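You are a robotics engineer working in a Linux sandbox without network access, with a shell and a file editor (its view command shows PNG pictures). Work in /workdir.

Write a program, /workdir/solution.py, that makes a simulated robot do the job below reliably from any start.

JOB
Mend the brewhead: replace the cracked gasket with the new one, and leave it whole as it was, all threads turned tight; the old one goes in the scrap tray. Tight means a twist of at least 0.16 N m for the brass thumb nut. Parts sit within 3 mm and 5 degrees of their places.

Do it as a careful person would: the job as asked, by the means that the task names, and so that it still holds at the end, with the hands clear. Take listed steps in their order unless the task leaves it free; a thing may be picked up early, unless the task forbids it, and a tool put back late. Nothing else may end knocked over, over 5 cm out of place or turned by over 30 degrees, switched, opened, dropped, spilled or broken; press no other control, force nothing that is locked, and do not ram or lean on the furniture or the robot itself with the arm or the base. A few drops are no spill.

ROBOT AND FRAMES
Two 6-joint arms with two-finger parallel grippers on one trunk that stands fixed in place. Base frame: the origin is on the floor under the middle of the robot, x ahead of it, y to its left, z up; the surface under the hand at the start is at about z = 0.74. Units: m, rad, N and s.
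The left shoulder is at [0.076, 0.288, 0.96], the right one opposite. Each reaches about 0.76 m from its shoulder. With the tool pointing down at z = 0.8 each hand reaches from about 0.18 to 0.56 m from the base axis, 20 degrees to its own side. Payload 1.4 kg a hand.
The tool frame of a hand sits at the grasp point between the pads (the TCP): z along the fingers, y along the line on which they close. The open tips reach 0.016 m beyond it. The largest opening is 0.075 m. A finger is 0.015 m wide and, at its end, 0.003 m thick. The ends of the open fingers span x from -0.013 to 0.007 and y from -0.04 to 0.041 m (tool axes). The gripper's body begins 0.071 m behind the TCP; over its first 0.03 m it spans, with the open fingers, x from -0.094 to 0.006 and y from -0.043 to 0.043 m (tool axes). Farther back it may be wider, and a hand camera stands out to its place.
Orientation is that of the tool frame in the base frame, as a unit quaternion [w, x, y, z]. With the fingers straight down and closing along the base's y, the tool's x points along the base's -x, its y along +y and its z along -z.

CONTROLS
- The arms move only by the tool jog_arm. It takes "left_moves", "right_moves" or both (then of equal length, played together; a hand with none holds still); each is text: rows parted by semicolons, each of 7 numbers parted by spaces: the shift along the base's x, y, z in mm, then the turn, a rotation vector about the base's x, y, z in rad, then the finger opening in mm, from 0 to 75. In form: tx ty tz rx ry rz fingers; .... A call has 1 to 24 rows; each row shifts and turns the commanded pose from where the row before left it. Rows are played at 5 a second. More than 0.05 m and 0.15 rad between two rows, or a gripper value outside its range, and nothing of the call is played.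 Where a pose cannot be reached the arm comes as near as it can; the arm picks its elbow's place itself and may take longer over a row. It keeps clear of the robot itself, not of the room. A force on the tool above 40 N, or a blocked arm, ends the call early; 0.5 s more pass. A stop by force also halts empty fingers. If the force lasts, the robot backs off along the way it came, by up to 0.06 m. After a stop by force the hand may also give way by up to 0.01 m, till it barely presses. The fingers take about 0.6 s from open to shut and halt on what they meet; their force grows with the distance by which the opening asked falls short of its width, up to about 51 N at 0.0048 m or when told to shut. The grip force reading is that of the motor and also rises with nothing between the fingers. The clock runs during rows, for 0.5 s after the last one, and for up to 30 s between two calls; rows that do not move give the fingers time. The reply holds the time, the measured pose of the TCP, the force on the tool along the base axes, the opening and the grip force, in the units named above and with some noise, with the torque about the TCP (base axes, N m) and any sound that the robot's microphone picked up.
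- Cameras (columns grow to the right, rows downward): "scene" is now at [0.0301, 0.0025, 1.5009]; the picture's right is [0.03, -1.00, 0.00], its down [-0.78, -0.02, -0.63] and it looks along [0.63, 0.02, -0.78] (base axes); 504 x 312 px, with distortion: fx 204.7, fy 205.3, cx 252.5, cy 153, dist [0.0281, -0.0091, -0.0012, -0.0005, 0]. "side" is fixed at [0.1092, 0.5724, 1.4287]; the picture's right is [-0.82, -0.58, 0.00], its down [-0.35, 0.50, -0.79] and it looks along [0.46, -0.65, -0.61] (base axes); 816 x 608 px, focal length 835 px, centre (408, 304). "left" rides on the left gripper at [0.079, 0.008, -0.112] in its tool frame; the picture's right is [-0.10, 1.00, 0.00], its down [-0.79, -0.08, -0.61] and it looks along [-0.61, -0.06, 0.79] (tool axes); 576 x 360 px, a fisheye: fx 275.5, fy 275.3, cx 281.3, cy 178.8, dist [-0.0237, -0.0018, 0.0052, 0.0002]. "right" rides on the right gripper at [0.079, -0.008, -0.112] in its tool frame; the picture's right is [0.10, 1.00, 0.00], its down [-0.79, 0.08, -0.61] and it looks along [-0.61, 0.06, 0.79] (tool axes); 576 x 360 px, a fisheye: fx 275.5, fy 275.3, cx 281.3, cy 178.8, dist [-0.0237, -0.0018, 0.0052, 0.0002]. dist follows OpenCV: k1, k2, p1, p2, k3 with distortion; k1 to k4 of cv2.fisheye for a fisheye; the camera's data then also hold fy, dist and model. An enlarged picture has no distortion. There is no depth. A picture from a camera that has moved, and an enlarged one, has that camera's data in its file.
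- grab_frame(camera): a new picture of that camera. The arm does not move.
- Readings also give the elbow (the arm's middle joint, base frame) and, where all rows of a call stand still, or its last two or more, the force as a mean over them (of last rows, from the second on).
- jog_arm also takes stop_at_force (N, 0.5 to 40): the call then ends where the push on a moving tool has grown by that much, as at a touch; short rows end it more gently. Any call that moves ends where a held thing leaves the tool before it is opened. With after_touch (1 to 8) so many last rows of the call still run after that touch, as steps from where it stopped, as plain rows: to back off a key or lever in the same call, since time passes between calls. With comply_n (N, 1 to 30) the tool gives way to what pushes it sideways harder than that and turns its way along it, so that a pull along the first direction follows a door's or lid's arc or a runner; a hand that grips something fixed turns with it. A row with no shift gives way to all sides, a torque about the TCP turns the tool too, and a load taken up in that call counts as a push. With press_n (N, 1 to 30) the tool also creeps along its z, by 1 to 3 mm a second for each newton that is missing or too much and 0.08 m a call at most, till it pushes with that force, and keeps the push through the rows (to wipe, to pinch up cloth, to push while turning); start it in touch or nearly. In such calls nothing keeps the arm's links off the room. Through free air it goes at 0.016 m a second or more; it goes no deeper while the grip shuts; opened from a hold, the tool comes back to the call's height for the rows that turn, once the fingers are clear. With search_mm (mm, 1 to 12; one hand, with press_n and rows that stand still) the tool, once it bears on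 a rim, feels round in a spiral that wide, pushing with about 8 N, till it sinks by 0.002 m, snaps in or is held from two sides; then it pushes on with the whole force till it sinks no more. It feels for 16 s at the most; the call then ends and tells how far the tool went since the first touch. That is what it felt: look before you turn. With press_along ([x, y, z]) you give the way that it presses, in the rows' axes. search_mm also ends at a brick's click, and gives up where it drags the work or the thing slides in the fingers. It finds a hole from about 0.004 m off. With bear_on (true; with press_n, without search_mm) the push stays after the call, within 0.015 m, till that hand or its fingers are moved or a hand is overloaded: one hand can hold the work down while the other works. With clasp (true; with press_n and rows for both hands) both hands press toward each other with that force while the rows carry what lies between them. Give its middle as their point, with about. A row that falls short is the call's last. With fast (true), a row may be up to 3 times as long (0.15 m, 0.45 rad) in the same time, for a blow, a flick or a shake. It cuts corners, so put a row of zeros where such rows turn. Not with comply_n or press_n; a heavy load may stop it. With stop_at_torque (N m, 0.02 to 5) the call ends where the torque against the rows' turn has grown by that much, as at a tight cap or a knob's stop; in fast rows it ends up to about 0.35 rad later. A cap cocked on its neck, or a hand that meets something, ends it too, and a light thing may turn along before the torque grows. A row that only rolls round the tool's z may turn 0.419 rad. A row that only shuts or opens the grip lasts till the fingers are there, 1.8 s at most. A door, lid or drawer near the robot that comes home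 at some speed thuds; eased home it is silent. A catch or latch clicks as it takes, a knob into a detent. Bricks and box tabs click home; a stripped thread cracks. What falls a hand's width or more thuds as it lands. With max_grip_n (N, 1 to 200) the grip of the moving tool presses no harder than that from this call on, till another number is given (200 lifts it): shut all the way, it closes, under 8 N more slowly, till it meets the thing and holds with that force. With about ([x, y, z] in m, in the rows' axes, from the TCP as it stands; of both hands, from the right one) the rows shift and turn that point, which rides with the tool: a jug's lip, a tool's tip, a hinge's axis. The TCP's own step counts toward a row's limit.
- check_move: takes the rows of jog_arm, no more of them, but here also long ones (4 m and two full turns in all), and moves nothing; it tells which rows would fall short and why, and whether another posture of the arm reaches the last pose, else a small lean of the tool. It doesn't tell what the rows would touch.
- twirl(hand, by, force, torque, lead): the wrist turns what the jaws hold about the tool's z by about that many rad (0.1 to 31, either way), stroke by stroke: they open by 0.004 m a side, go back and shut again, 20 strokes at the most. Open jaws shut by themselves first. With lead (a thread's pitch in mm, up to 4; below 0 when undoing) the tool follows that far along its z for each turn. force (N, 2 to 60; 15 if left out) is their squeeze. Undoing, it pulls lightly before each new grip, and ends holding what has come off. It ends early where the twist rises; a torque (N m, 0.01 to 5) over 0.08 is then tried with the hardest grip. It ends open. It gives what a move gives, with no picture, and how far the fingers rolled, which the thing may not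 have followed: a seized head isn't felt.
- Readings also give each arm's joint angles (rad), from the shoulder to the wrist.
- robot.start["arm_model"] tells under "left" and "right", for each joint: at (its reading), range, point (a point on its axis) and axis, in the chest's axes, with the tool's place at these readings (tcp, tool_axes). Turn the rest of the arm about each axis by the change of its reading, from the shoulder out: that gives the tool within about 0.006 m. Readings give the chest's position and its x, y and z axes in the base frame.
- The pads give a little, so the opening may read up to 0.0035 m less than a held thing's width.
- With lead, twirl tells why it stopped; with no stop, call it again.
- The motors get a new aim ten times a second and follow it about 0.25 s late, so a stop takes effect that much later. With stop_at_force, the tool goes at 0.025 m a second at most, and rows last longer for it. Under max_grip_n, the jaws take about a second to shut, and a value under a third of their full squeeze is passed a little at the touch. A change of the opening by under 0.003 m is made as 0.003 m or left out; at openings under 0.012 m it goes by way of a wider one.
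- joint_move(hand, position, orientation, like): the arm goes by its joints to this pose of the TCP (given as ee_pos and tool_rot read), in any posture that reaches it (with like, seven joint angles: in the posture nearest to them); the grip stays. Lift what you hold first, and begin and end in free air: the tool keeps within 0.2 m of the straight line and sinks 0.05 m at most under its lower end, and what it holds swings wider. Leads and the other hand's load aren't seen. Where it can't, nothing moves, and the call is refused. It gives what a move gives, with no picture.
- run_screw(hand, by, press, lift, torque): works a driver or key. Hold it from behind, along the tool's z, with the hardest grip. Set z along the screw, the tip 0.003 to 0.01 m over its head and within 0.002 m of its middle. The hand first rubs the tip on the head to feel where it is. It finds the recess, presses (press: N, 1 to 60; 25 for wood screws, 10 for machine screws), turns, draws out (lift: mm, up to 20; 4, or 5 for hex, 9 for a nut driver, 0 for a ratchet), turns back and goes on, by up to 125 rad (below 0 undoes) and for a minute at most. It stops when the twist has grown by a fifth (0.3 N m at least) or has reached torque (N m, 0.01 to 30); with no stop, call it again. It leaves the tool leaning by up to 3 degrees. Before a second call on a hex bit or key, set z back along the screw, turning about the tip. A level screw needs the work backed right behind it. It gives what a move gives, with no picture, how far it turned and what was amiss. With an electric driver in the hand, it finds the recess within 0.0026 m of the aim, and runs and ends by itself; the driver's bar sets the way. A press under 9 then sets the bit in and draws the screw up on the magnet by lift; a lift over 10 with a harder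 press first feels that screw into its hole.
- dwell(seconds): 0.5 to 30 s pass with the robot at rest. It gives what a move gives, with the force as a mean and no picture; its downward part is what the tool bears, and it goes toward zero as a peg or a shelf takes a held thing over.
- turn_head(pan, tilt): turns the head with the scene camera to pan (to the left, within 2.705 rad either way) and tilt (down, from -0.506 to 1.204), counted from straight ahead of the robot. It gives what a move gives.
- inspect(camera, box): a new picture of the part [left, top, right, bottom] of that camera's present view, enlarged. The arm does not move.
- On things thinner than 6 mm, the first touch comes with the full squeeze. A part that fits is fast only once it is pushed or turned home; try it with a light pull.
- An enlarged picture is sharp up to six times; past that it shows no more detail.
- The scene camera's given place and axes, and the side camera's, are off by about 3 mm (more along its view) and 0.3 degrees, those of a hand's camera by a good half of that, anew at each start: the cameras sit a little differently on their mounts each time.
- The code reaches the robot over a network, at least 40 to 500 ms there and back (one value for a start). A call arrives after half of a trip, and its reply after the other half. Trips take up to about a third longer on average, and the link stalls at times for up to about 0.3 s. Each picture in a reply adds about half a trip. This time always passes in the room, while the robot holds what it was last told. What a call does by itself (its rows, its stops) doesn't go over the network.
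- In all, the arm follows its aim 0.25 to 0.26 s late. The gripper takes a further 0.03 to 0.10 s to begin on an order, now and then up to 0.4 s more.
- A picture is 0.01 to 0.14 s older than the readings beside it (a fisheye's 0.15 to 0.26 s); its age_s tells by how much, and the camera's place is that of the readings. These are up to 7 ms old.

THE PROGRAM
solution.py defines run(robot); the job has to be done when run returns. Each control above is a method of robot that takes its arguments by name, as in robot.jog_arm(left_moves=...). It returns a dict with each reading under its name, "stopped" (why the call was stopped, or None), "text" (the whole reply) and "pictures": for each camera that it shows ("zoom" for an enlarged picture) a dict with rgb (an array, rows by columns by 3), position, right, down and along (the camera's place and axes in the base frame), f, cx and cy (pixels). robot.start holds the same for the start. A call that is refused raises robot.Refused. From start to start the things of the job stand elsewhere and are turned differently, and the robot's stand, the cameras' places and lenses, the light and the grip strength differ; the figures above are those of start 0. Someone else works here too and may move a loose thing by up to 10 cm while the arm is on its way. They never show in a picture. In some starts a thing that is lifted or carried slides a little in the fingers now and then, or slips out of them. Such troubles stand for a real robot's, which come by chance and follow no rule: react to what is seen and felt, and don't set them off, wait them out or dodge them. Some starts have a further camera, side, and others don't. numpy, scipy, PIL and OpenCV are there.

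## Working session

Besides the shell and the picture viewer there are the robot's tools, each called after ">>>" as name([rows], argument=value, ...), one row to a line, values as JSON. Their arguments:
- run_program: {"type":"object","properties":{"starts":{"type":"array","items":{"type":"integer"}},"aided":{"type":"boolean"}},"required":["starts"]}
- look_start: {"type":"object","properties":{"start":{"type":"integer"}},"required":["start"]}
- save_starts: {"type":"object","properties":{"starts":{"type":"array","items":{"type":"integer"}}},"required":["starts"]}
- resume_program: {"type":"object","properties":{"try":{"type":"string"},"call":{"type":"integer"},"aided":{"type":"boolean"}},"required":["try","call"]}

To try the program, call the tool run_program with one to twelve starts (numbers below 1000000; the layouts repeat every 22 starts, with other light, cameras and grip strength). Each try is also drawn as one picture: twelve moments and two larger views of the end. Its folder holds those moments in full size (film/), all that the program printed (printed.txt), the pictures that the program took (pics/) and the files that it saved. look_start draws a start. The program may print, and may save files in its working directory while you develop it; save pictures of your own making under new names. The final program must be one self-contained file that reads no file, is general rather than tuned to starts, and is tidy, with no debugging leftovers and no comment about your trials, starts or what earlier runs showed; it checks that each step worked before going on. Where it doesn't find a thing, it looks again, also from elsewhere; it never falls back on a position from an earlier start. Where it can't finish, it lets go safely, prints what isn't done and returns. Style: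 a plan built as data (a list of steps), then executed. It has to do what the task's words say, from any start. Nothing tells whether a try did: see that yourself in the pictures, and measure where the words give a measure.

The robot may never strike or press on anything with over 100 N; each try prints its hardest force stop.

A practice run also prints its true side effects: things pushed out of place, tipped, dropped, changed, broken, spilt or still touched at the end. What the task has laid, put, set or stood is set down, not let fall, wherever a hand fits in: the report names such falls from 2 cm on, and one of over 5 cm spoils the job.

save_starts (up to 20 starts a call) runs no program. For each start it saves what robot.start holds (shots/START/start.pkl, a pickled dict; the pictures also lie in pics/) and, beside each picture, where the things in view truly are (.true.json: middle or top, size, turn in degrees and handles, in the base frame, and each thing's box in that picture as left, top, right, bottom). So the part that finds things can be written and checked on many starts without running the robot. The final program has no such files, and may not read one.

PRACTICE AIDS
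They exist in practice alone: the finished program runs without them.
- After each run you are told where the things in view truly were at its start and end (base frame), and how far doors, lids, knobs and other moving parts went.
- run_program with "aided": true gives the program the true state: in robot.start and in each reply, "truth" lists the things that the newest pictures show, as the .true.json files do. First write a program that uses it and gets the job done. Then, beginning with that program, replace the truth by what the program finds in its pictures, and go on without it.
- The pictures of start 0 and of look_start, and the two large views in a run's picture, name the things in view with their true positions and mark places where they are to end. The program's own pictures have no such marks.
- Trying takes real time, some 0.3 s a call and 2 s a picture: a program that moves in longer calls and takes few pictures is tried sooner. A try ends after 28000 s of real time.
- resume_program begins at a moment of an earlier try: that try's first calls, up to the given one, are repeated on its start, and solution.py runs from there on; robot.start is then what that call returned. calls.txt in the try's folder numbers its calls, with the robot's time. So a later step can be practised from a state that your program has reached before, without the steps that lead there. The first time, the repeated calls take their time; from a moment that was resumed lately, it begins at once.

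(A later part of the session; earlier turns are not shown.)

View /workdir/pics/m.png

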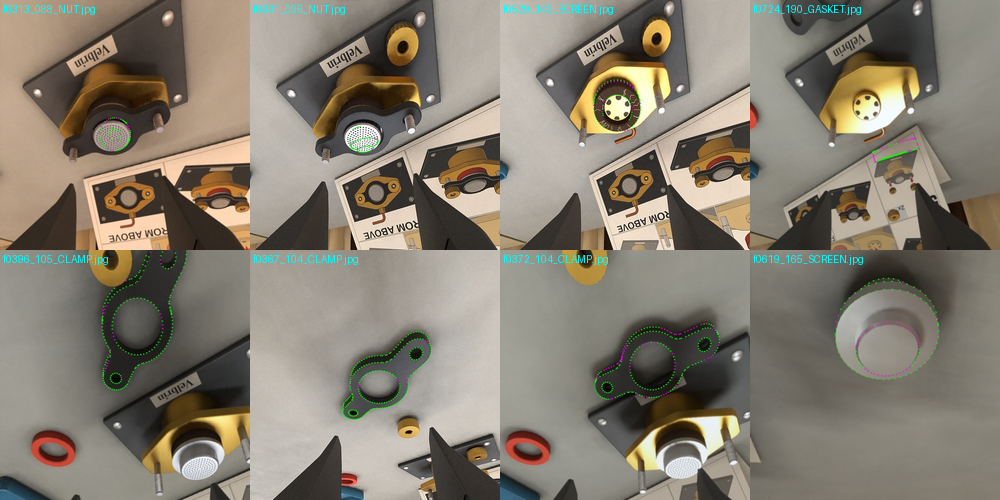

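```bash
cd /workdir/dev; wc -l src/*.py; cat src/10_geometry.py src/20_shapes.py
```

```text
  112 src/10_geometry.py
  249 src/20_shapes.py
  155 src/30_pictures.py
  248 src/40_arm.py
  140 src/50_bench.py
  299 src/60_hands.py
  249 src/70_job.py
 1452 total
"""Mend the brewhead: take it apart, swap the gasket, and build it up again.

Lengths are in mm and angles in rad; poses are 4 x 4 matrices in the base frame.
Things are found by fitting their outlines to enlarged pictures. The brewhead also
serves as a landmark, from which each arm learns how far its readings are off.
"""
import math
import time
from contextlib import suppress
from dataclasses import dataclass

import cv2
import numpy as np
from numpy.linalg import inv, norm
from scipy.spatial import ConvexHull
from scipy.spatial.transform import Rotation

DEG = math.pi / 180
UP = np.array([0.0, 0.0, 1.0])


class Stuck(Exception):
    """A step cannot be finished."""


class Mishap(Exception):
    """Something went wrong that a fresh try of the step can put right."""


# ---------------------------------------------------------------- geometry

def frame(turn=np.eye(3), at=(0, 0, 0)):
    pose = np.eye(4)
    pose[:3, :3], pose[:3, 3] = turn, at
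    return pose


def rotation(vector):
    return cv2.Rodrigues(np.array(vector, float))[0]


def shift(x, y, z):
    return frame(at=(x, y, z))


def level(at, yaw=0.0):
    return frame(rotation(UP * yaw), at)


def apply(pose, points):
    return np.asarray(points, float) @ pose[:3, :3].T + pose[:3, 3]


def offset(pose, origin):
    """The shift and rotation vector that lead from origin to pose."""
    turn = Rotation.from_matrix(pose[:3, :3] @ origin[:3, :3].T).as_rotvec()
    return np.r_[pose[:3, 3] - origin[:3, 3], turn]


def nudged(pose, step):
    return frame(rotation(step[3:]) @ pose[:3, :3], pose[:3, 3] + step[:3])


def yaw_of(pose):
    return math.atan2(pose[1, 0], pose[0, 0])


def raised(pose, height):
    return shift(0, 0, height) @ pose


def turned(pose, yaw):
    return frame(rotation(UP * yaw) @ pose[:3, :3], pose[:3, 3])


def tilt_of(pose):
    return math.acos(np.clip(pose[2, 2], -1, 1))


def wrap(angle, period=2 * math.pi):
    return (angle + period / 2) % period - period / 2


def circle(radius, count=24, centre=(0, 0)):
    angles = np.arange(count) * 2 * math.pi / count
    return radius * np.c_[np.cos(angles), np.sin(angles)] + centre


def rectangle(half_x, half_y, centre=(0, 0)):
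    return np.array([(1, 1), (-1, 1), (-1, -1), (1, -1)]) * (half_x, half_y) + centre


def prism(outline, low, high):
    return np.array([(x, y, z) for x, y in outline for z in (low, high)], float)


def faces(points):
    """The planes that bound the convex hull of the points."""
    return np.unique(ConvexHull(points).equations.round(6), axis=0)


def blocked(eye, points, solids):
    """Which of the points one of the convex solids hides from the eye."""
    hidden = np.zeros(len(points), bool)
    for planes in solids:
        slope = (points - eye) @ planes[:, :3].T + 1e-9
        cut = -(planes[:, :3] @ eye + planes[:, 3] + 0.25) / slope
        enters = np.maximum(np.where(slope < 0, cut, 0).max(1), 0)
        hidden |= enters < np.minimum(np.where(slope > 0, cut, 1).min(1), 1)
    return hidden


# ---------------------------------------------------------------- shapes

class Shape:
    """A thing as a camera sees it: points along its edges, and solids that hide them.

    The origin is the middle of its foot, and z is its axis.
    """

    def __init__(self, period=0.0, tilts=(0,)):
        self.period = period  # the turn after which it looks the same; 0 if it is round
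        self.tilts = tilts  # about which it may come to lie after a fall, in degrees
        self.samples = np.zeros((0, 7))  # point, tangent, shows only as a silhouette
        self.drums = []
        self.solids = []
        self.corners = np.zeros((0, 3))

    def edge(self, outline, z, counts=(1,), rounded=False):
        rows = []
        for i, (a, b) in enumerate(zip(outline, np.roll(outline, -1, 0))):
            count = counts[i % len(counts)]
            for t in (np.arange(count) + 1) / (count + 1):
                rows.append([*(a + (b - a) * t), z, *((b - a) / norm(b - a)), 0, rounded])
        self.samples = np.r_[self.samples, rows]

    def rim(self, radius, z, count=48, centre=(0, 0), rounded=False):
        self.edge(circle(radius / math.cos(math.pi / count), count, centre), z, rounded=rounded)

    def block(self, outline, low, high):
        points = prism(outline, low, high)
        self.solids.append(faces(points))
        self.corners = np.r_[self.corners, points]
        self.radius, self.height = norm(self.corners[:, :2], axis=1).max(), self.corners[:, 2].max()
        self.middle = UP * self.height / 2

    def drum(self, radius, low, high, count, centre=(0, 0), bore=0):
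        heights = low + (high - low) * (np.arange(count) + 1) / (count + 1)
        self.drums.append((np.array(centre, float), radius, heights))
        outer, inner = circle(radius, 24, centre), circle(bore * 1.04, 24, centre)
        if not bore:
            return self.block(outer, low, high)
        for i in range(0, 24, 2):
            self.block([outer[i - 2], outer[i - 1], outer[i], inner[i], inner[i - 2]], low, high)

    def seen_from(self, eye):
        """The edge points that show from there, and their tangents."""
        rows = [self.samples]
        for centre, radius, heights in self.drums:
            away = eye[:2] - centre
            spread = math.acos(min(1.0, radius / norm(away)))
            for side in (1, -1):
                angle = math.atan2(away[1], away[0]) + side * spread
                x, y = centre + radius * np.array([math.cos(angle), math.sin(angle)])
                rows.append(np.reshape([(x, y, z, 0, 0, side, 0) for z in heights], (-1, 7)))
        rows = np.concatenate(rows)
        rays = rows[:, :3] - eye
        beyond = rows[:, :3] + 5 * rows[:, 6:] * rays / norm(rays, axis=1, keepdims=True)
        rows = rows[~blocked(eye, beyond, self.solids)]
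        return rows[:, :3], rows[:, 3:6]

    def resting(self, turn, place):
        """Its pose when, turned so, it rests with its middle over the place."""
        return frame(turn, np.subtract(place, (*(turn @ self.middle)[:2], (self.corners @ turn[2]).min())))

    def attitudes(self, yaw, tilts):
        """Turns that cover the ways in which it can lie at these tilts."""
        spins = yaw + np.arange(-self.period / 2, self.period / 2 + DEG, 10 * DEG)
        axes = np.concatenate([circle(tilt * DEG, max(1, round(12 * math.sin(tilt * DEG)))) for tilt in tilts])
        return [rotation((*axis, 0)) @ rotation(UP * spin) for axis in axes for spin in spins]

    def distances(self, points, limit):
        """About how far from the shape those of the points are that lie within the limit."""
        near = ((points > self.corners.min(0) - limit) & (points < self.corners.max(0) + limit)).all(1)
        gaps = np.min([(points[near] @ planes[:, :3].T + planes[:, 3]).max(1) for planes in self.solids], axis=0)
        return gaps[gaps < limit]


STUD_Y, STUD_TOP = 46.0, 90.4


def body_shape():
    shape = Shape(period=2 * math.pi)
    shape.edge(rectangle(49.8, 84.8), 6.8, (20, 34), rounded=True)
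    shape.edge(rectangle(49.7, 84.7), 0.5, (20, 34))
    shape.block(rectangle(49.7, 84.7), 0, 6.8)
    shape.edge(rectangle(7.1, 25.1, (-41.6, 0)), 8.3, (7, 22))
    for screw in rectangle(38, 73):
        shape.rim(4.75, 8.3, 10, screw)
    shape.rim(33, 8.2, 40)
    shape.drum(33, 8, 40, 8)
    half = np.array([(35.8, 14.2), (12.9, 59.8), (-12.9, 59.8), (-35.8, 14.2)])
    flange = np.r_[half, -half]
    shape.edge(flange, 40.3, (16, 7))
    shape.edge(flange, 49.5, (16, 7), rounded=True)
    shape.block(flange, 40.3, 49.5)
    shape.block(circle(16), 50, 55)
    for y in (STUD_Y, -STUD_Y):
        shape.drum(3.85, 52, STUD_TOP - 1.5, 14, (0, y))
        shape.rim(2.96, STUD_TOP, 16, (0, y))
    return shape


def nut_shape():
    shape = Shape(tilts=(0, 22, 45, 90, 158, 180))
    shape.rim(8, 0, 32)
    shape.drum(8, 0, 5.2, 2)
    shape.rim(13.8, 5.2)
    shape.rim(13.6, 17)
    shape.rim(5.05, 17, 20)
    shape.drum(13.8, 5.2, 17, 7, bore=5)
    return shape


def clamp_shape():
    shape = Shape(period=math.pi, tilts=(0, 18))
    quarter = np.r_[circle(27.8, 72)[1:11], [(14.4, 24.2), (12.5, 27.5), (11.8, 31)], circle(11.8, 36, (0, STUD_Y))[:9]]
    half = np.r_[[(27.8, 0)], quarter, [(0, STUD_Y + 11.8)], quarter[::-1] * (-1, 1)]
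    outline = np.r_[half, -half]
    counts = np.ceil(norm(np.roll(outline, -1, 0) - outline, axis=1) / 3).astype(int)
    shape.edge(outline, 0.1, counts)
    shape.edge(outline, 8.8, counts)
    shape.rim(20.1, 8.9)
    shape.drum(27.8, 0, 9, 3, bore=20)
    for side in (1, -1):
        shape.drum(11.8, 0, 9, 3, (0, side * STUD_Y), bore=5)
        shape.rim(5.1, 8.9, 16, (0, side * STUD_Y))
        shape.block(rectangle(11.8, 9, (0, side * 31)), 0, 9)
    return shape


def screen_shape():
    shape = Shape(tilts=(0, 22, 120, 158, 180))
    shape.rim(16, 0)
    shape.drum(16, 0, 6, 0)
    shape.rim(25.9, 6)
    shape.rim(25.9, 10)
    shape.drum(25.9, 6, 10, 2)
    shape.drum(18.9, 10, 21, 5)
    shape.rim(17.8, 22)
    shape.block(circle(17.8), 21, 22)
    return shape


def gasket_shape():
    shape = Shape(tilts=(0, 22, 45, 90))
    for outer, inner in ((0.4, 1), (11.6, 11)):
        shape.rim(25.9, outer, 60)
        shape.rim(17, inner, 40)
    shape.drum(25.9, 1, 11, 5, bore=17)
    return shape


def tray_shape():
    shape = Shape(period=math.pi)
    bends = [circle(10, 16, centre)[np.arange(4 * i, 4 * i + 5) % 16] for i, centre in enumerate(rectangle(40, 50))]
    for z in (0.5, 24.5):
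        shape.edge(np.concatenate(bends), z, (1, 1, 1, 1, 18))
    shape.block(np.concatenate(bends), 0, 4)
    for side in (1, -1):
        shape.block(rectangle(2, 54, (side * 48, 0)), 0, 24.5)
        shape.block(rectangle(44, 2, (0, side * 58)), 0, 24.5)
    return shape


BODY, NUT, CLAMP = body_shape(), nut_shape(), clamp_shape()
SCREEN, GASKET, TRAY = screen_shape(), gasket_shape(), tray_shape()

PAD = np.array([-1.0, 0.0, 9.5])  # middle of the finger blades, in the tool frame


def finger_corners(opening, side, margin=0.0):
    near, far = -margin, margin
    corners = [(x, y, 16 + far) for x in (6 + far, -6 + near) for y in (near, 3 + far)]
    corners += [(x, y, -72) for x in (5 + far, -78) for y in (near, 32 + far)]
    return np.array([(x, side * (opening / 2 + y), z) for x, y, z in corners])


def hand_shape(opening):
    """The gripper, a little enlarged, as it stands in its own camera's view."""
    shape = Shape()
    shape.solids = [faces(finger_corners(opening, side, 1.0)) for side in (1, -1)]
    shape.block(rectangle(52, 70, (-42, 0)), -150, -64)
    return shape


def hand_points(opening):
    """Points along the fingers' edges, under the gripper's body and round its camera."""
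    points = []
    for side in (1, -1):
        corners = finger_corners(opening, side)
        points += [corners[:4] + (corners[4:] - corners[:4]) * t for t in np.linspace(0, 1, 15)]
    points += [[(x, y, -71) for x in range(-94, 7, 20) for y in range(-60, 61, 20)]]
    points += [[(x, y, z) for x, z in ((55, -105), (78, -100), (100, -95), (105, -130)) for y in (-28, 0, 28)]]
    return np.concatenate(points)


@dataclass(frozen=True)
class Grip:
    width: float  # of the part between the fingers
    opening: float  # of the fingers on their way to it
    height: float  # of the pads' middle over the part's foot
    squeeze: float  # N
    aside: float = 0.0  # from the part's axis to the middle between the fingers


@dataclass(eq=False)
class Thing:
    name: str
    shape: Shape
    colour: tuple  # logarithm of its red, green and blue over those of the table
    grips: tuple = ()  # for when it stands, and for when it has tumbled
    seat: tuple = None  # its place on the brewhead
    mouth: float = 0.0  # how far above its seat it meets what it fits on
    pose: np.ndarray = None

    @property
    def middle(self):
        return apply(self.pose, self.shape.middle)

    @property
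    def bottom(self):
        return apply(self.pose, self.shape.corners)[:, 2].min()

    @property
    def tumbled(self):
        return tilt_of(self.pose) > 33 * DEG

    @property
    def grip(self):
        return self.grips[-1 if self.tumbled else 0]


def job_things():
    brass, black, steel = (0.0, -0.25, -0.95), (-0.8, -0.8, -0.8), (0.3, 0.3, 0.4)
    red, brown, blue = (0.1, -0.75, -0.85), (-0.6, -0.75, -0.85), (-0.85, -0.3, -0.05)
    gasket = Grip(9, 25, 15.2, 25, aside=21.5), Grip(51, 72, 6, 8)
    screen = Grip(38, 56, 20, 40), Grip(52, 72, 8, 30)
    clamp, nut = (Grip(56, 73, 9.5, 50),), (Grip(27, 46, 12.3, 40),)
    return [
        Thing("brewhead", BODY, brass),
        Thing("scrap tray", TRAY, blue),
        Thing("new gasket", GASKET, red, gasket, (0, 0, 50), 5),
        Thing("cracked gasket", GASKET, brown, gasket, (0, 0, 50), 5),
        Thing("shower screen", SCREEN, steel, screen, (0, 0, 56), 6),
        Thing("clamp plate", CLAMP, black, clamp, (0, 0, 66), STUD_TOP - 66),
        Thing("first thumb nut", NUT, brass, nut, (0, -STUD_Y, 75.3), STUD_TOP - 75.3),
        Thing("second thumb nut", NUT, brass, nut, (0, STUD_Y, 75.3), STUD_TOP - 75.3),
    ]
```

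```bash
cd /workdir/dev; cat src/30_pictures.py
```

```text
# ---------------------------------------------------------------- pictures

def camera_pose(picture):
    axes = np.c_[picture["right"], picture["down"], picture["along"]]
    return frame(Rotation.from_matrix(axes).as_matrix(), np.array(picture["position"]) * 1000)


def box_around(lens, points, margin=6):
    """The box in a camera's plain picture that holds these points (camera frame)."""
    sideways = np.maximum(norm(points[:, :2], axis=1), 1e-6)
    angle = np.minimum(np.arctan2(sideways, points[:, 2]), 1.3)
    fisheye = lens.get("model") == "fisheye"
    radius = angle * (1 + lens["dist"][0] * angle ** 2) if fisheye else np.tan(angle)
    pixels = lens["f"] * points[:, :2] * (radius / sideways)[:, None] + (lens["cx"], lens["cy"])
    size = np.array(lens["rgb"].shape[1::-1])
    low = np.clip(pixels.min(0) - margin, 0, size - 30)
    high = np.clip(pixels.max(0) + margin, low + 30, size)
    return [int(value) for value in (*low, *high)]


@dataclass
class Match:
    pose: np.ndarray
    score: float = 0.0  # the share of the outline that the picture confirms
    spread: np.ndarray = None  # covariance of the pose, in the thing's own axes


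class View:
    """An enlarged picture, with the camera's pose and the things that may hide others."""

    CHANNELS = np.array([[0.33, 0.4, 0.7], [0.34, 0.4, -0.7], [0.33, -0.8, 0.0]], np.float32)
    ENOUGH = 70  # fewer edge points than this make a fit less telling

    def __init__(self, picture, camera, depth, screens):
        self.camera, self.screens = camera, screens
        rgb = np.asarray(picture["rgb"], np.float32)
        scale = 0.5 if picture["f"] / depth > 6 else 1.0
        self.rgb = cv2.resize(rgb, None, fx=scale, fy=scale, interpolation=cv2.INTER_AREA)
        self.f = picture["f"] * scale
        self.centre = np.array([picture["cx"], picture["cy"]]) * scale - 0.5
        self.size = np.array(self.rgb.shape[1::-1])
        self.per_mm = self.f / depth
        self.image = cv2.GaussianBlur(self.rgb, (0, 0), 0.8) @ self.CHANNELS
        self.ridges = None

    def pixels(self, points):
        local = apply(inv(self.camera), points)
        return self.f * local[:, :2] / np.maximum(local[:, 2:], 1.0) + self.centre

    def on_plane(self, pixel, height):
        ray = self.camera[:3, :3] @ [*((pixel - self.centre) / self.f), 1]
        return self.camera[:3, 3] + ray * (height - self.camera[2, 3]) / ray[2]

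    def visible(self, points):
        pixels = self.pixels(points)
        shown = ((pixels > 3) & (pixels < self.size - 4)).all(1)
        for shape, pose in self.screens:
            back = inv(pose)
            shown &= ~blocked(apply(back, self.camera[:3, 3]), apply(back, points), shape.solids)
        return shown

    def outline(self, shape, pose):
        points, tangents = shape.seen_from(apply(inv(pose), self.camera[:3, 3]))
        shown = self.visible(apply(pose, points))
        return points[shown], tangents[shown]

    def trace(self, pose, points, tangents):
        """Where the edge points fall in the picture, and the edges' normals there."""
        pixels = self.pixels(apply(pose, points))
        along = self.pixels(apply(pose, points + 0.1 * tangents)) - pixels
        along /= norm(along, axis=1, keepdims=True) + 1e-12
        return pixels, along[:, ::-1] * (1, -1)

    def nearest_edges(self, pixels, normals, reach):
        """How far along each normal the picture has an edge, and how clear that edge is."""
        steps = np.arange(-reach - 2, reach + 3)
        profile = 0
        for aside in (-1.5, 0, 1.5):
            starts = pixels + aside * normals[:, ::-1] * (1, -1)
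            grid = (starts[:, None] + steps[:, None] * normals[:, None]).astype(np.float32)
            profile += cv2.remap(self.image, grid, None, cv2.INTER_LINEAR, borderMode=cv2.BORDER_REPLICATE)
        slope = norm(profile[:, 2:] - profile[:, :-2], axis=2) / 6
        before, here, after, steps = slope[:, :-2], slope[:, 1:-1], slope[:, 2:], steps[2:-2]
        peaks = np.where((here >= before) & (here > after), np.minimum(here, 15), 0)
        best = np.arange(len(pixels)), (peaks * np.exp(-2 * (steps / reach) ** 2)).argmax(1)
        bend = np.minimum(before[best] - 2 * here[best] + after[best], -1e-6)
        fine = np.clip(0.5 * (before[best] - after[best]) / bend, -0.5, 0.5)
        return steps[best[1]] + fine, np.clip((peaks[best] - 2) / 8, 0, 1)

    def refine(self, shape, pose, guess, doubt):
        """Pull the outline onto the picture's edges; doubt tells how far off the guess may be."""
        prior = np.diag(1 / np.square(doubt))
        close = max(1.0, 0.33 * self.per_mm)
        for turn, reach in enumerate((12, 9, 7, 5, 4, 3, 3)):
            if turn % 3 == 0:
                points, tangents = self.outline(shape, pose)
                if len(points) < 20:
                    return Match(pose)
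            pixels, normals = self.trace(pose, points, tangents)
            misses, clarity = self.nearest_edges(pixels, normals, reach)
            seen = inv(self.camera) @ pose
            local = apply(seen, points)
            pull = np.c_[normals, -(normals * local[:, :2]).sum(1) / local[:, 2]]
            pull = pull * self.f / local[:, 2:] @ seen[:3, :3]
            slopes = np.c_[pull, np.cross(points, pull)]
            back, step = offset(inv(pose) @ guess, np.eye(4)), np.zeros(6)
            for _ in range(4):
                weights = clarity / (1 + (5 * (misses - slopes @ step) / reach) ** 2) / close ** 2 / 2
                weighted = slopes.T * weights
                spread = inv(weighted @ slopes + prior)
                step = spread @ (weighted @ misses + prior @ back)
            pose = pose @ nudged(np.eye(4), step)
        agree = (abs(misses - slopes @ step) < close) * np.minimum(3 * clarity, 1)
        return Match(pose, agree.sum() / max(len(agree), self.ENOUGH), spread)

    def likely_shifts(self, shape, pose, span):
        """Shifts of the outline, by up to span pixels, that lay it on edges of the same direction."""
        if self.ridges is None:
            dx, dy = cv2.Sobel(self.image, -1, 1, 0) / 8, cv2.Sobel(self.image, -1, 0, 1) / 8
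            xx, xy, yy = (dx * dx).sum(2), (dx * dy).sum(2), (dy * dy).sum(2)
            self.ridges = []
            for c, s in circle(1, 16)[:8]:
                power = c * c * xx + 2 * c * s * xy + s * s * yy
                ridge = np.clip((np.sqrt(abs(power)) - 2) / 8, 0, 1) * (power > 0.87 * (xx + yy))
                ridge = cv2.dilate(ridge.astype(np.float32), np.ones((5, 5)))
                ridge = cv2.GaussianBlur(ridge, (0, 0), 2)[::3, ::3]
                self.ridges.append(ridge - 0.6 * cv2.blur(ridge, (11, 11)))
        pixels, normals = self.trace(pose, *self.outline(shape, pose))
        sectors = np.round(np.arctan2(normals[:, 1], normals[:, 0]) * 8 / math.pi).astype(int) % 8
        half = int(span / 3) + 1
        padded = np.pad(self.ridges, ((0, 0), (half, half), (half, half)))
        votes = np.zeros((2 * half + 1, 2 * half + 1), np.float32)
        for (u, v), sector in zip(np.round(pixels / 3).astype(int), sectors):
            votes += padded[sector, v:v + 2 * half + 1, u:u + 2 * half + 1]
        votes /= max(len(pixels), self.ENOUGH)
        peaks = np.argwhere((votes == cv2.dilate(votes, np.ones((5, 5)))) & (votes > 0))
        return [(votes[v, u], 3.0 * np.array([u - half, v - half])) for v, u in peaks]

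    def find(self, shape, guesses, doubt, span, tries=3):
        """The best fit of the shape within about span mm of one of the guessed poses."""
        starts = []
        for guess in guesses:
            middle = apply(guess, shape.corners.mean(0))
            pixel, depth = self.pixels([middle])[0], apply(inv(self.camera), middle)[2]
            if depth < 50:
                continue
            scatter = guess[:3, :3] @ np.diag(np.square(doubt[:3])) @ guess[:3, :3].T
            slopes = (self.pixels(middle + np.eye(3)) - pixel).T
            gain = scatter @ slopes.T @ inv(slopes @ scatter @ slopes.T + np.eye(2))
            for votes, moved in self.likely_shifts(shape, guess, span * self.f / depth):
                starts.append((votes, shift(*(gain @ moved)) @ guess, guess))
        starts = [(0, guesses[0], guesses[0])] + sorted(starts, key=lambda start: -start[0])[:tries]
        return max((self.refine(shape, pose, guess, doubt) for _, pose, guess in starts), key=lambda m: m.score)
```

```bash
cd /workdir/dev; cat src/40_arm.py src/50_bench.py
```

```text
# ---------------------------------------------------------------- arms

OPEN = 75.0
LEAN = 25 * DEG  # the blades stand upright at this lean, and the arm reaches far with it
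LEAST_LEAN, MOST_LEAN = -36 * DEG, 42 * DEG  # beyond these the hand would meet the table
SETTLING = 0.4  # s; a picture is older than the readings, so the hand has to be at rest
STRAIGHT_DOWN = np.diag([-1.0, 1.0, -1.0])


def hand_pose(point, heading, lean=LEAN):
    """The tool with its pads at the point, and its fingers leaning out along the heading."""
    turn = rotation(UP * heading) @ rotation((0, -lean, 0)) @ STRAIGHT_DOWN
    return frame(turn, np.asarray(point) - turn @ PAD)


def heading_of(tool):
    return math.atan2(-tool[0, 1], tool[1, 1])


def between(start, end, share):
    """A pose of the tool on its way; the hand swings round by the front."""
    swing = heading_of(end) - heading_of(start)
    return turned(nudged(start, offset(turned(end, -swing), start) * share), swing * share)


class Arm:
    """One arm. Its poses are true ones: it learns from sightings how its readings err."""

    # Likely sizes of the errors: the joints' zeros, the stand's pose and the camera mount's turn.
    STEADY = np.r_[np.array([1, 1, 1, 5, 3, 3]) * DEG, 15, 10, 8, np.full(6, 0.3 * DEG)]
    WANDERING = np.r_[2.5, 2.5, 1.2, np.full(3, 0.25 * DEG)]
    PLAY = np.r_[0.35, 0.5, 0.35, np.full(3, 0.08 * DEG)]
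    POSTURE_SCALE = np.array([0.6, 0.6, 0.35, 0.8, 0.8, 2.0])

    def __init__(self, robot, side):
        self.robot, self.side = robot, side
        model = robot.start["arm_model"][side]
        chest = frame(np.array(robot.start["chest axes"]).T, np.array(robot.start["chest position"]) * 1000)
        self.stand, shoulder, _, elbow, wrist, knuckle, roll = apply(chest, np.array(model["point"]) * 1000)
        tool = chest @ frame(np.array(model["tool_axes"]).T, np.array(model["tcp"]) * 1000)
        self.knuckle = np.r_[apply(inv(tool), roll)[:2], apply(inv(tool), knuckle)[2]]
        self.shoulder = norm((shoulder - self.stand)[:2]), shoulder[2]
        self.links = norm(elbow - shoulder), norm(wrist - elbow), norm(apply(tool, self.knuckle) - wrist)
        self.lens = robot.start["pictures"][side]
        self.note(robot.start)
        self.mount = self.told_mount = inv(self.reading) @ camera_pose(self.lens)
        self.aim, self.opening = self.reading, OPEN
        self.sightings, self.weights = [], None
        self.load, self.grasp = None, None  # the thing held, and its pose in the tool frame
        self.trail, self.idle_force = np.zeros(6), self.force  # as read while sinking through free air

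    # Kinematics

    def posture(self, pose):
        """Joint angles for a tool pose, and how each of the steady errors moves the tool there."""
        upper, fore, short = self.links
        tip, along = pose[:3, 3], pose[:3, 2]
        knuckle = apply(pose, self.knuckle)
        bearing = self.bearing(knuckle)
        out, across, _ = rotation(UP * bearing).T
        pitch = math.atan2(along @ out, along[2]) % (2 * math.pi)
        link = out * math.sin(pitch) + UP * math.cos(pitch)
        wrist, hinge = knuckle - short * link, np.cross(link, across)
        shoulder = np.r_[self.stand[:2], self.shoulder[1]] + self.shoulder[0] * out
        span = wrist - shoulder
        bend = math.acos(np.clip((span @ span - upper ** 2 - fore ** 2) / (2 * upper * fore), -1, 1))
        lift = math.atan2(span @ out, span[2]) - math.atan2(fore * math.sin(bend), upper + fore * math.cos(bend))
        elbow = shoulder + upper * (out * math.sin(lift) + UP * math.cos(lift))
        roll = math.atan2(pose[:3, 1] @ hinge, -pose[:3, 0] @ hinge)
        angles = np.array([bearing, lift, bend, pitch - lift - bend, math.asin(along @ across), roll])
        axes = np.array([UP, across, across, across, hinge, along])
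        levers = tip - np.array([self.stand, shoulder, elbow, wrist, knuckle, knuckle])
        return angles, np.c_[np.c_[np.cross(axes, levers), axes].T, np.eye(6), np.r_[np.zeros((3, 3)), pose[:3, :3]]]

    def bearing(self, point):
        return math.atan2(point[1] - self.stand[1], point[0] - self.stand[0])

    def slack(self, pose):
        """How far the nearest joint is from its limit, or the elbow from being straight."""
        _, _, bend, pitch, side, roll = self.posture(nudged(pose, -self.error(pose)))[0]
        return min(bend - 0.3, 2.6 - bend, 1.75 - pitch, pitch + 1.25, 1.5 - abs(side), 2.05 - abs(roll))

    def reaches(self, pose):
        """Whether the arm gets to the pose without meeting the robot's trunk."""
        return "short" not in self.robot.check_move(**self.rows([self.aim, self.as_read(pose)]))["text"]

    # The error of the readings

    def kinship(self, one, other):
        """Covariance of the errors in two postures."""
        near = math.exp(-0.5 * norm((one[0] - other[0]) / self.POSTURE_SCALE) ** 2)
        return (one[1] * self.STEADY ** 2) @ other[1].T + near * np.diag(self.WANDERING ** 2)

    def learn(self, pose, spread):
        """Take note that the tool truly stands at this pose."""
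        noise = spread + np.diag(self.PLAY ** 2)
        self.sightings.append((self.posture(self.reading), offset(pose, self.reading), noise))
        if len(self.sightings) > 50:
            angles = np.array([posture[0] for posture, _, _ in self.sightings]) / self.POSTURE_SCALE
            gaps = [norm(angles[i + 1:] - angles[i], axis=1).min() for i in range(len(angles) - 5)]
            del self.sightings[int(np.argmin(gaps))]
        postures, errors, noises = zip(*self.sightings)
        table = np.block([[self.kinship(a, b) + n * (a is b) for b in postures] for a, n in zip(postures, noises)])
        self.weights = np.linalg.solve(table, np.concatenate(errors)).reshape(-1, 6)

    def error(self, reading):
        if not self.sightings:
            return np.zeros(6)
        here = self.posture(reading)
        return sum(self.kinship(here, seen[0]) @ weight for seen, weight in zip(self.sightings, self.weights))

    def as_read(self, pose):
        reading = pose
        for _ in range(3):
            reading = nudged(pose, -self.error(reading))
        return reading

    @property
    def pose(self):
        return nudged(self.reading, self.error(self.reading))

    # Readings and pictures

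    def note(self, reply):
        self.reply, self.stopped = reply, reply.get("stopped")
        w, x, y, z = reply[self.side + "_tool_rot"]
        turn = Rotation.from_quat([x, y, z, w]).as_matrix()
        self.reading = frame(turn, np.array(reply[self.side + "_ee_pos"]) * 1000)
        self.width = reply[self.side + "_width"] * 1000
        self.force, self.twist = reply[self.side + "_force"][2], reply[self.side + "_ft_torque"][2]

    def look(self, points, screens=()):
        """An enlarged picture of these points from the hand's camera."""
        local = apply(inv(self.pose @ self.mount), points)
        time.sleep(SETTLING)
        picture = self.robot.inspect(camera=self.side, box=box_around(self.lens, local))["pictures"]["zoom"]
        self.reading = camera_pose(picture) @ inv(self.told_mount)
        pose = self.pose
        return View(picture, pose @ self.mount, local[:, 2].mean(), [(hand_shape(self.width), pose), *screens])

    def find_own_fingertips(self):
        """Place the camera on the hand by where it sees the tips; these must stand before a bare surface."""
        tips = np.array([(5.0, side * (self.width / 2 + 1.65), 15.2) for side in (1, -1)])
        view = self.look(apply(self.pose, np.r_[tips + 8, tips - 8]))
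        grey, reach = view.image[..., 0], int(6 * view.per_mm)
        crossing, sides = np.zeros((3, 3)), np.zeros(3)
        for tip, (u, v) in zip(tips, view.pixels(apply(self.pose, tips)).astype(int) - reach):
            patch = grey[max(v, 0):v + 2 * reach, max(u, 0):u + 2 * reach]
            dark, bright = np.percentile(patch, 3), np.median(patch[:reach // 3])
            rows, columns = np.nonzero(patch < (dark + bright) / 2)
            if dark > 0.7 * bright or rows.min() == 0:
                return False
            end = rows < rows.min() + view.per_mm
            pixel = np.array([max(u, 0) + columns[end].mean(), max(v, 0) + rows.min() - 0.5])
            ray = self.mount[:3, :3] @ [*((pixel - view.centre) / view.f), 1]
            across = np.eye(3) - np.outer(ray, ray) / (ray @ ray)
            crossing, sides = crossing + across, sides + across @ tip
        place = np.linalg.solve(crossing, sides)
        if norm(place - self.told_mount[:3, 3]) > 7:
            return False
        self.mount = frame(self.mount[:3, :3], place)
        return True

    # Moving

    def rows(self, path):
        rows = [(*offset(after, before), self.opening) for before, after in zip(path, path[1:])]
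        return {self.side + "_moves": "; ".join(" ".join(f"{value:.5f}" for value in row) for row in rows)}

    def send(self, aims, rest=0, pace=25.0, opening=None, **options):
        """Set the fingers, lead the commanded pose through the aims at pace mm a row, and rest for some rows."""
        path = [self.aim]
        if opening is not None:
            self.opening = opening
            path.append(self.aim)
        for aim in aims:
            start = path[-1]
            step = offset(aim, start)
            count = max(1, math.ceil(norm(step[:3]) / pace), math.ceil(norm(step[3:]) / 0.148))
            path += [nudged(start, step * (i + 1) / count) for i in range(count)]
        path += [path[-1]] * rest
        for first in range(0, len(path) - 1, 24):
            piece = path[first:first + 25]
            self.note(self.robot.jog_arm(**self.rows(piece), **options))
            self.aim = self.reading if self.stopped or "out of reach" in self.reply["text"] else piece[-1]
            if self.stopped:
                if "stop_at_torque" in options:
                    return
                raise Mishap(self.stopped)

    def move(self, *poses, **options):
        self.send([self.as_read(pose) for pose in poses], **options)

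    def push(self, step, **options):
        """Shift the commanded pose, or shift and turn it."""
        self.send([nudged(self.aim, np.r_[step, np.zeros(6 - len(step))])], **options)

    def fingers(self, opening, **options):
        self.send([], rest=1, opening=opening, **options)

    def loosen(self):
        self.fingers(min(self.width + 18, OPEN))

    def trim(self, goal, within=0.5, rounds=7):
        """Take out what the soft joints leave of the way to the goal, sideways and in turn."""
        for _ in range(rounds):
            miss = offset(goal, self.pose)
            if norm(miss[:2]) < within and norm(miss[3:]) < 1.2 * within * DEG and abs(miss[2]) < 4:
                return
            self.push(miss * (0.8, 0.9, 0.5 * (abs(miss[2]) > 2), 0.5, 0.5, 0.6))
        if norm(offset(goal, self.pose)[:2]) > 4:
            raise Mishap(f"the {self.side} hand does not get to its place")

    @property
    def lag(self):
        """From the commanded pose to where the tool has got."""
        return offset(self.reading, self.aim)

    @property
    def pressure(self):
        """How far the commanded pose lies beyond what the tool bears on."""
        return self.lag[2] - self.trail[2]

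    def sink(self, goal, pace=5.0):
        """Go straight down to the goal in short steps. False if something bears the tool before."""
        for _ in range(40):
            miss, height = offset(goal, self.pose), self.reading[2, 3]
            if miss[2] > -0.5:
                return True
            down = min(0.3 - 0.7 * miss[2], pace)
            self.push(np.r_[0.6 * np.clip(miss[:2], -2, 2), -down])
            if height - self.reading[2, 3] > 0.8 * down:
                self.trail, self.idle_force = self.lag, self.force
            elif self.pressure > 9 or self.pressure > 3 and self.force > self.idle_force + 3:
                break
        return False

    def wiggle(self):
        """Press down lightly, and lead the commanded pose round in a spiral."""
        centre, shares = raised(self.aim, self.pressure - 8), np.linspace(0, 1, 33)
        spiral = (1.5 + 4.5 * shares) * np.exp(8j * math.pi * shares)
        self.send([shift(point.real, point.imag, 0) @ centre for point in (*spiral, 0)])

    def ease(self, pressure=1.0):
        """Take the strain out of the joints, but for a light push downward."""
        self.send([raised(nudged(self.reading, -self.trail), -pressure)])


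# ---------------------------------------------------------------- finding things

TABLE_HEIGHT = 740.0
CELL = 3.0  # size of a cell in the plan view of the table
WORKTOP = np.stack(np.meshgrid(np.arange(200, 720, CELL), np.arange(-480, 480, CELL), indexing="ij"), 2)
GOOD_FIT, SURE_FIT = 0.55, 0.67


def doubt(sideways, height, tilt, turn):
    return np.array([sideways, sideways, height, tilt * DEG, tilt * DEG, turn * DEG])


def widened(cells, margin):
    return cv2.dilate(cells.astype(np.uint8), np.ones((3, 3)), iterations=round(margin / CELL)) > 0


class Bench:
    """What stands where on the table, and the looking that keeps this up to date."""

    def __init__(self, robot):
        self.robot = robot
        self.arms = [Arm(robot, "left"), Arm(robot, "right")]
        self.things = {thing.name: thing for thing in job_things()}
        self.body, self.tray = self.things["brewhead"], self.things["scrap tray"]
        self.table = TABLE_HEIGHT
        self.head_lens = None
        self.clutter = np.zeros(WORKTOP.shape[:2], bool)  # where things stand that are no part of the job

    def seat(self, part):
        return self.body.pose @ shift(*part.seat)

    def others(self, thing):
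        for arm in self.arms:
            if arm.load:
                arm.load.pose = arm.pose @ arm.grasp
        return [other for other in self.things.values() if other is not thing and other.pose is not None]

    def screens(self, thing):
        return [(other.shape, other.pose) for other in self.others(thing)]

    def accept(self, thing, match):
        """Take a good fit as the pose in which the thing rests."""
        if match.score > GOOD_FIT:
            upright = tilt_of(match.pose) < 2.5 * DEG
            thing.pose = level(match.pose[:3, 3], yaw_of(match.pose)) if upright else match.pose
        return match.score > GOOD_FIT

    # With the head

    def turn_head(self, pan, tilt):
        self.robot.turn_head(pan=pan, tilt=tilt)
        self.head_lens = self.robot.grab_frame(camera="scene")["pictures"]["scene"]

    def head_view(self, points, screens=()):
        local = apply(inv(camera_pose(self.head_lens)), points)
        picture = self.robot.inspect(camera="scene", box=box_around(self.head_lens, local))["pictures"]["zoom"]
        return View(picture, camera_pose(picture), local[:, 2].mean(), screens)

    def plan_view(self, screens):
        """The worktop's colours, and where it is not bare; what the screens hide is left out."""
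        logs, shown = [], []
        for strip in np.array_split(WORKTOP, 2, axis=1):
            points = np.insert(strip.reshape(-1, 2), 2, self.table + 6, axis=1)
            view = self.head_view(points, screens)
            grid = view.pixels(points).reshape(strip.shape).astype(np.float32)
            logs.append(np.log(cv2.remap(cv2.GaussianBlur(view.rgb, (0, 0), 1), grid, None, cv2.INTER_LINEAR) + 10))
            shown.append(view.visible(points).reshape(strip.shape[:2]))
        logs, shown = np.hstack(logs), ~widened(~np.hstack(shown), 6)
        colours = (logs - np.median(logs[shown], axis=0)) * shown[..., None]
        slopes = np.hypot(cv2.Sobel(logs, -1, 1, 0), cv2.Sobel(logs, -1, 0, 1)).max(2) / 8
        return colours, shown & ((slopes > 0.05) | (np.ptp(colours, axis=2) > 0.4))

    def likely_places(self, thing, count):
        """Where the head sees patches that may be the thing, the likeliest first."""
        colours, busy = self.plan_view(self.screens(thing))
        likeness = np.exp(-2 * norm(colours - thing.colour, axis=2) ** 2) - math.exp(-2 * norm(thing.colour) ** 2)
        likeness = likeness.clip(0) * widened(busy, 6) * ~widened(self.clutter, 9)
        size = min(thing.shape.radius, 40) / CELL
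        patches = cv2.GaussianBlur(likeness, (0, 0), 0.8 * size) - cv2.GaussianBlur(likeness, (0, 0), 2 * size)
        peaks = (patches == cv2.dilate(patches, np.ones((15, 15)))) & (patches > 0.005)
        return [(x, y, self.table) for x, y in WORKTOP[peaks][np.argsort(-patches[peaks])[:count]]]

    def spot(self, thing):
        """Look closely at the likely places, and take the one where the thing's outline fits."""
        shape, best = thing.shape, Match(None)
        for place in self.likely_places(thing, 8):
            view = self.head_view(prism(circle(shape.radius + 20, 8), 0, shape.height) + place, self.screens(thing))
            guesses = [shape.resting(turn, place) for turn in shape.attitudes(0, [0])]
            best = max(best, view.find(shape, guesses, doubt(50, 3, 0.3, 10), 50, tries=6), key=lambda m: m.score)
            if best.score > SURE_FIT:
                break
        return self.accept(thing, best)

    # With a hand

    def sight(self, arm):
        """Find the brewhead with the hand's camera, and learn from it where the hand truly is."""
        pose = self.body.pose
        ray = apply(inv(arm.pose @ arm.mount), self.body.middle)
        if abs(ray[0]) > 1.3 * ray[2] or abs(ray[1]) > 0.8 * ray[2]:
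            return
        view = arm.look(apply(pose, BODY.corners * (1.1 if arm.sightings else 1.4)), self.screens(self.body))
        for span, angle in ((8, 0.6), (40, 4))[len(arm.sightings) < 2:]:
            match = view.find(BODY, [pose], doubt(span / 2.5, span / 2.5, angle, angle), span, tries=span // 8 + 2)
            if match.score > 0.6:
                lever = np.cross(np.eye(3), pose[:3, 3] - arm.pose[:3, 3])
                carry = np.block([[np.eye(3), lever], [np.zeros((3, 3)), np.eye(3)]]) @ np.kron(np.eye(2), pose[:3, :3])
                arm.learn(pose @ inv(match.pose) @ arm.pose, 4 * carry @ match.spread @ carry.T)
                return

    def fit(self, arm, thing, unsure, span):
        """Fit the thing's outline near where it is thought to be."""
        screens, shape = self.screens(thing), thing.shape
        around = shape.middle + (shape.corners - shape.middle) * (1 + span / shape.radius)
        return arm.look(apply(thing.pose, around), screens).find(shape, [thing.pose], unsure, span)

    def fit_anyhow(self, arm, part, places):
        """Fit the part's outline near one of the places, however it may lie there."""
        shape = part.shape
        around = np.concatenate([prism(circle(shape.radius + 30, 8), 0, 30) + place for place in places])
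        turns = shape.attitudes(yaw_of(part.pose), shape.tilts)
        guesses = [shape.resting(turn, place) for place in places for turn in turns]
        return arm.look(around, self.screens(part)).find(shape, guesses, doubt(12, 6, 8, 10), 30, tries=20)

    def see(self, arm, thing, span=12.0):
        """Measure where a thing rests."""
        return self.accept(thing, self.fit(arm, thing, doubt(span / 2, 2, 1.5, 5), span))

    def check_hold(self, arm):
        """Measure how the part sits in the fingers."""
        part = arm.load
        if arm.width < 3:
            raise Mishap(f"the {part.name} has left the fingers")
        for span in (8, 16):
            match = self.fit(arm, part, doubt(3, 3, 4, 3) * span / 8, span)
            if match.score > GOOD_FIT:
                part.pose, arm.grasp = match.pose, inv(arm.pose) @ match.pose
                return
```

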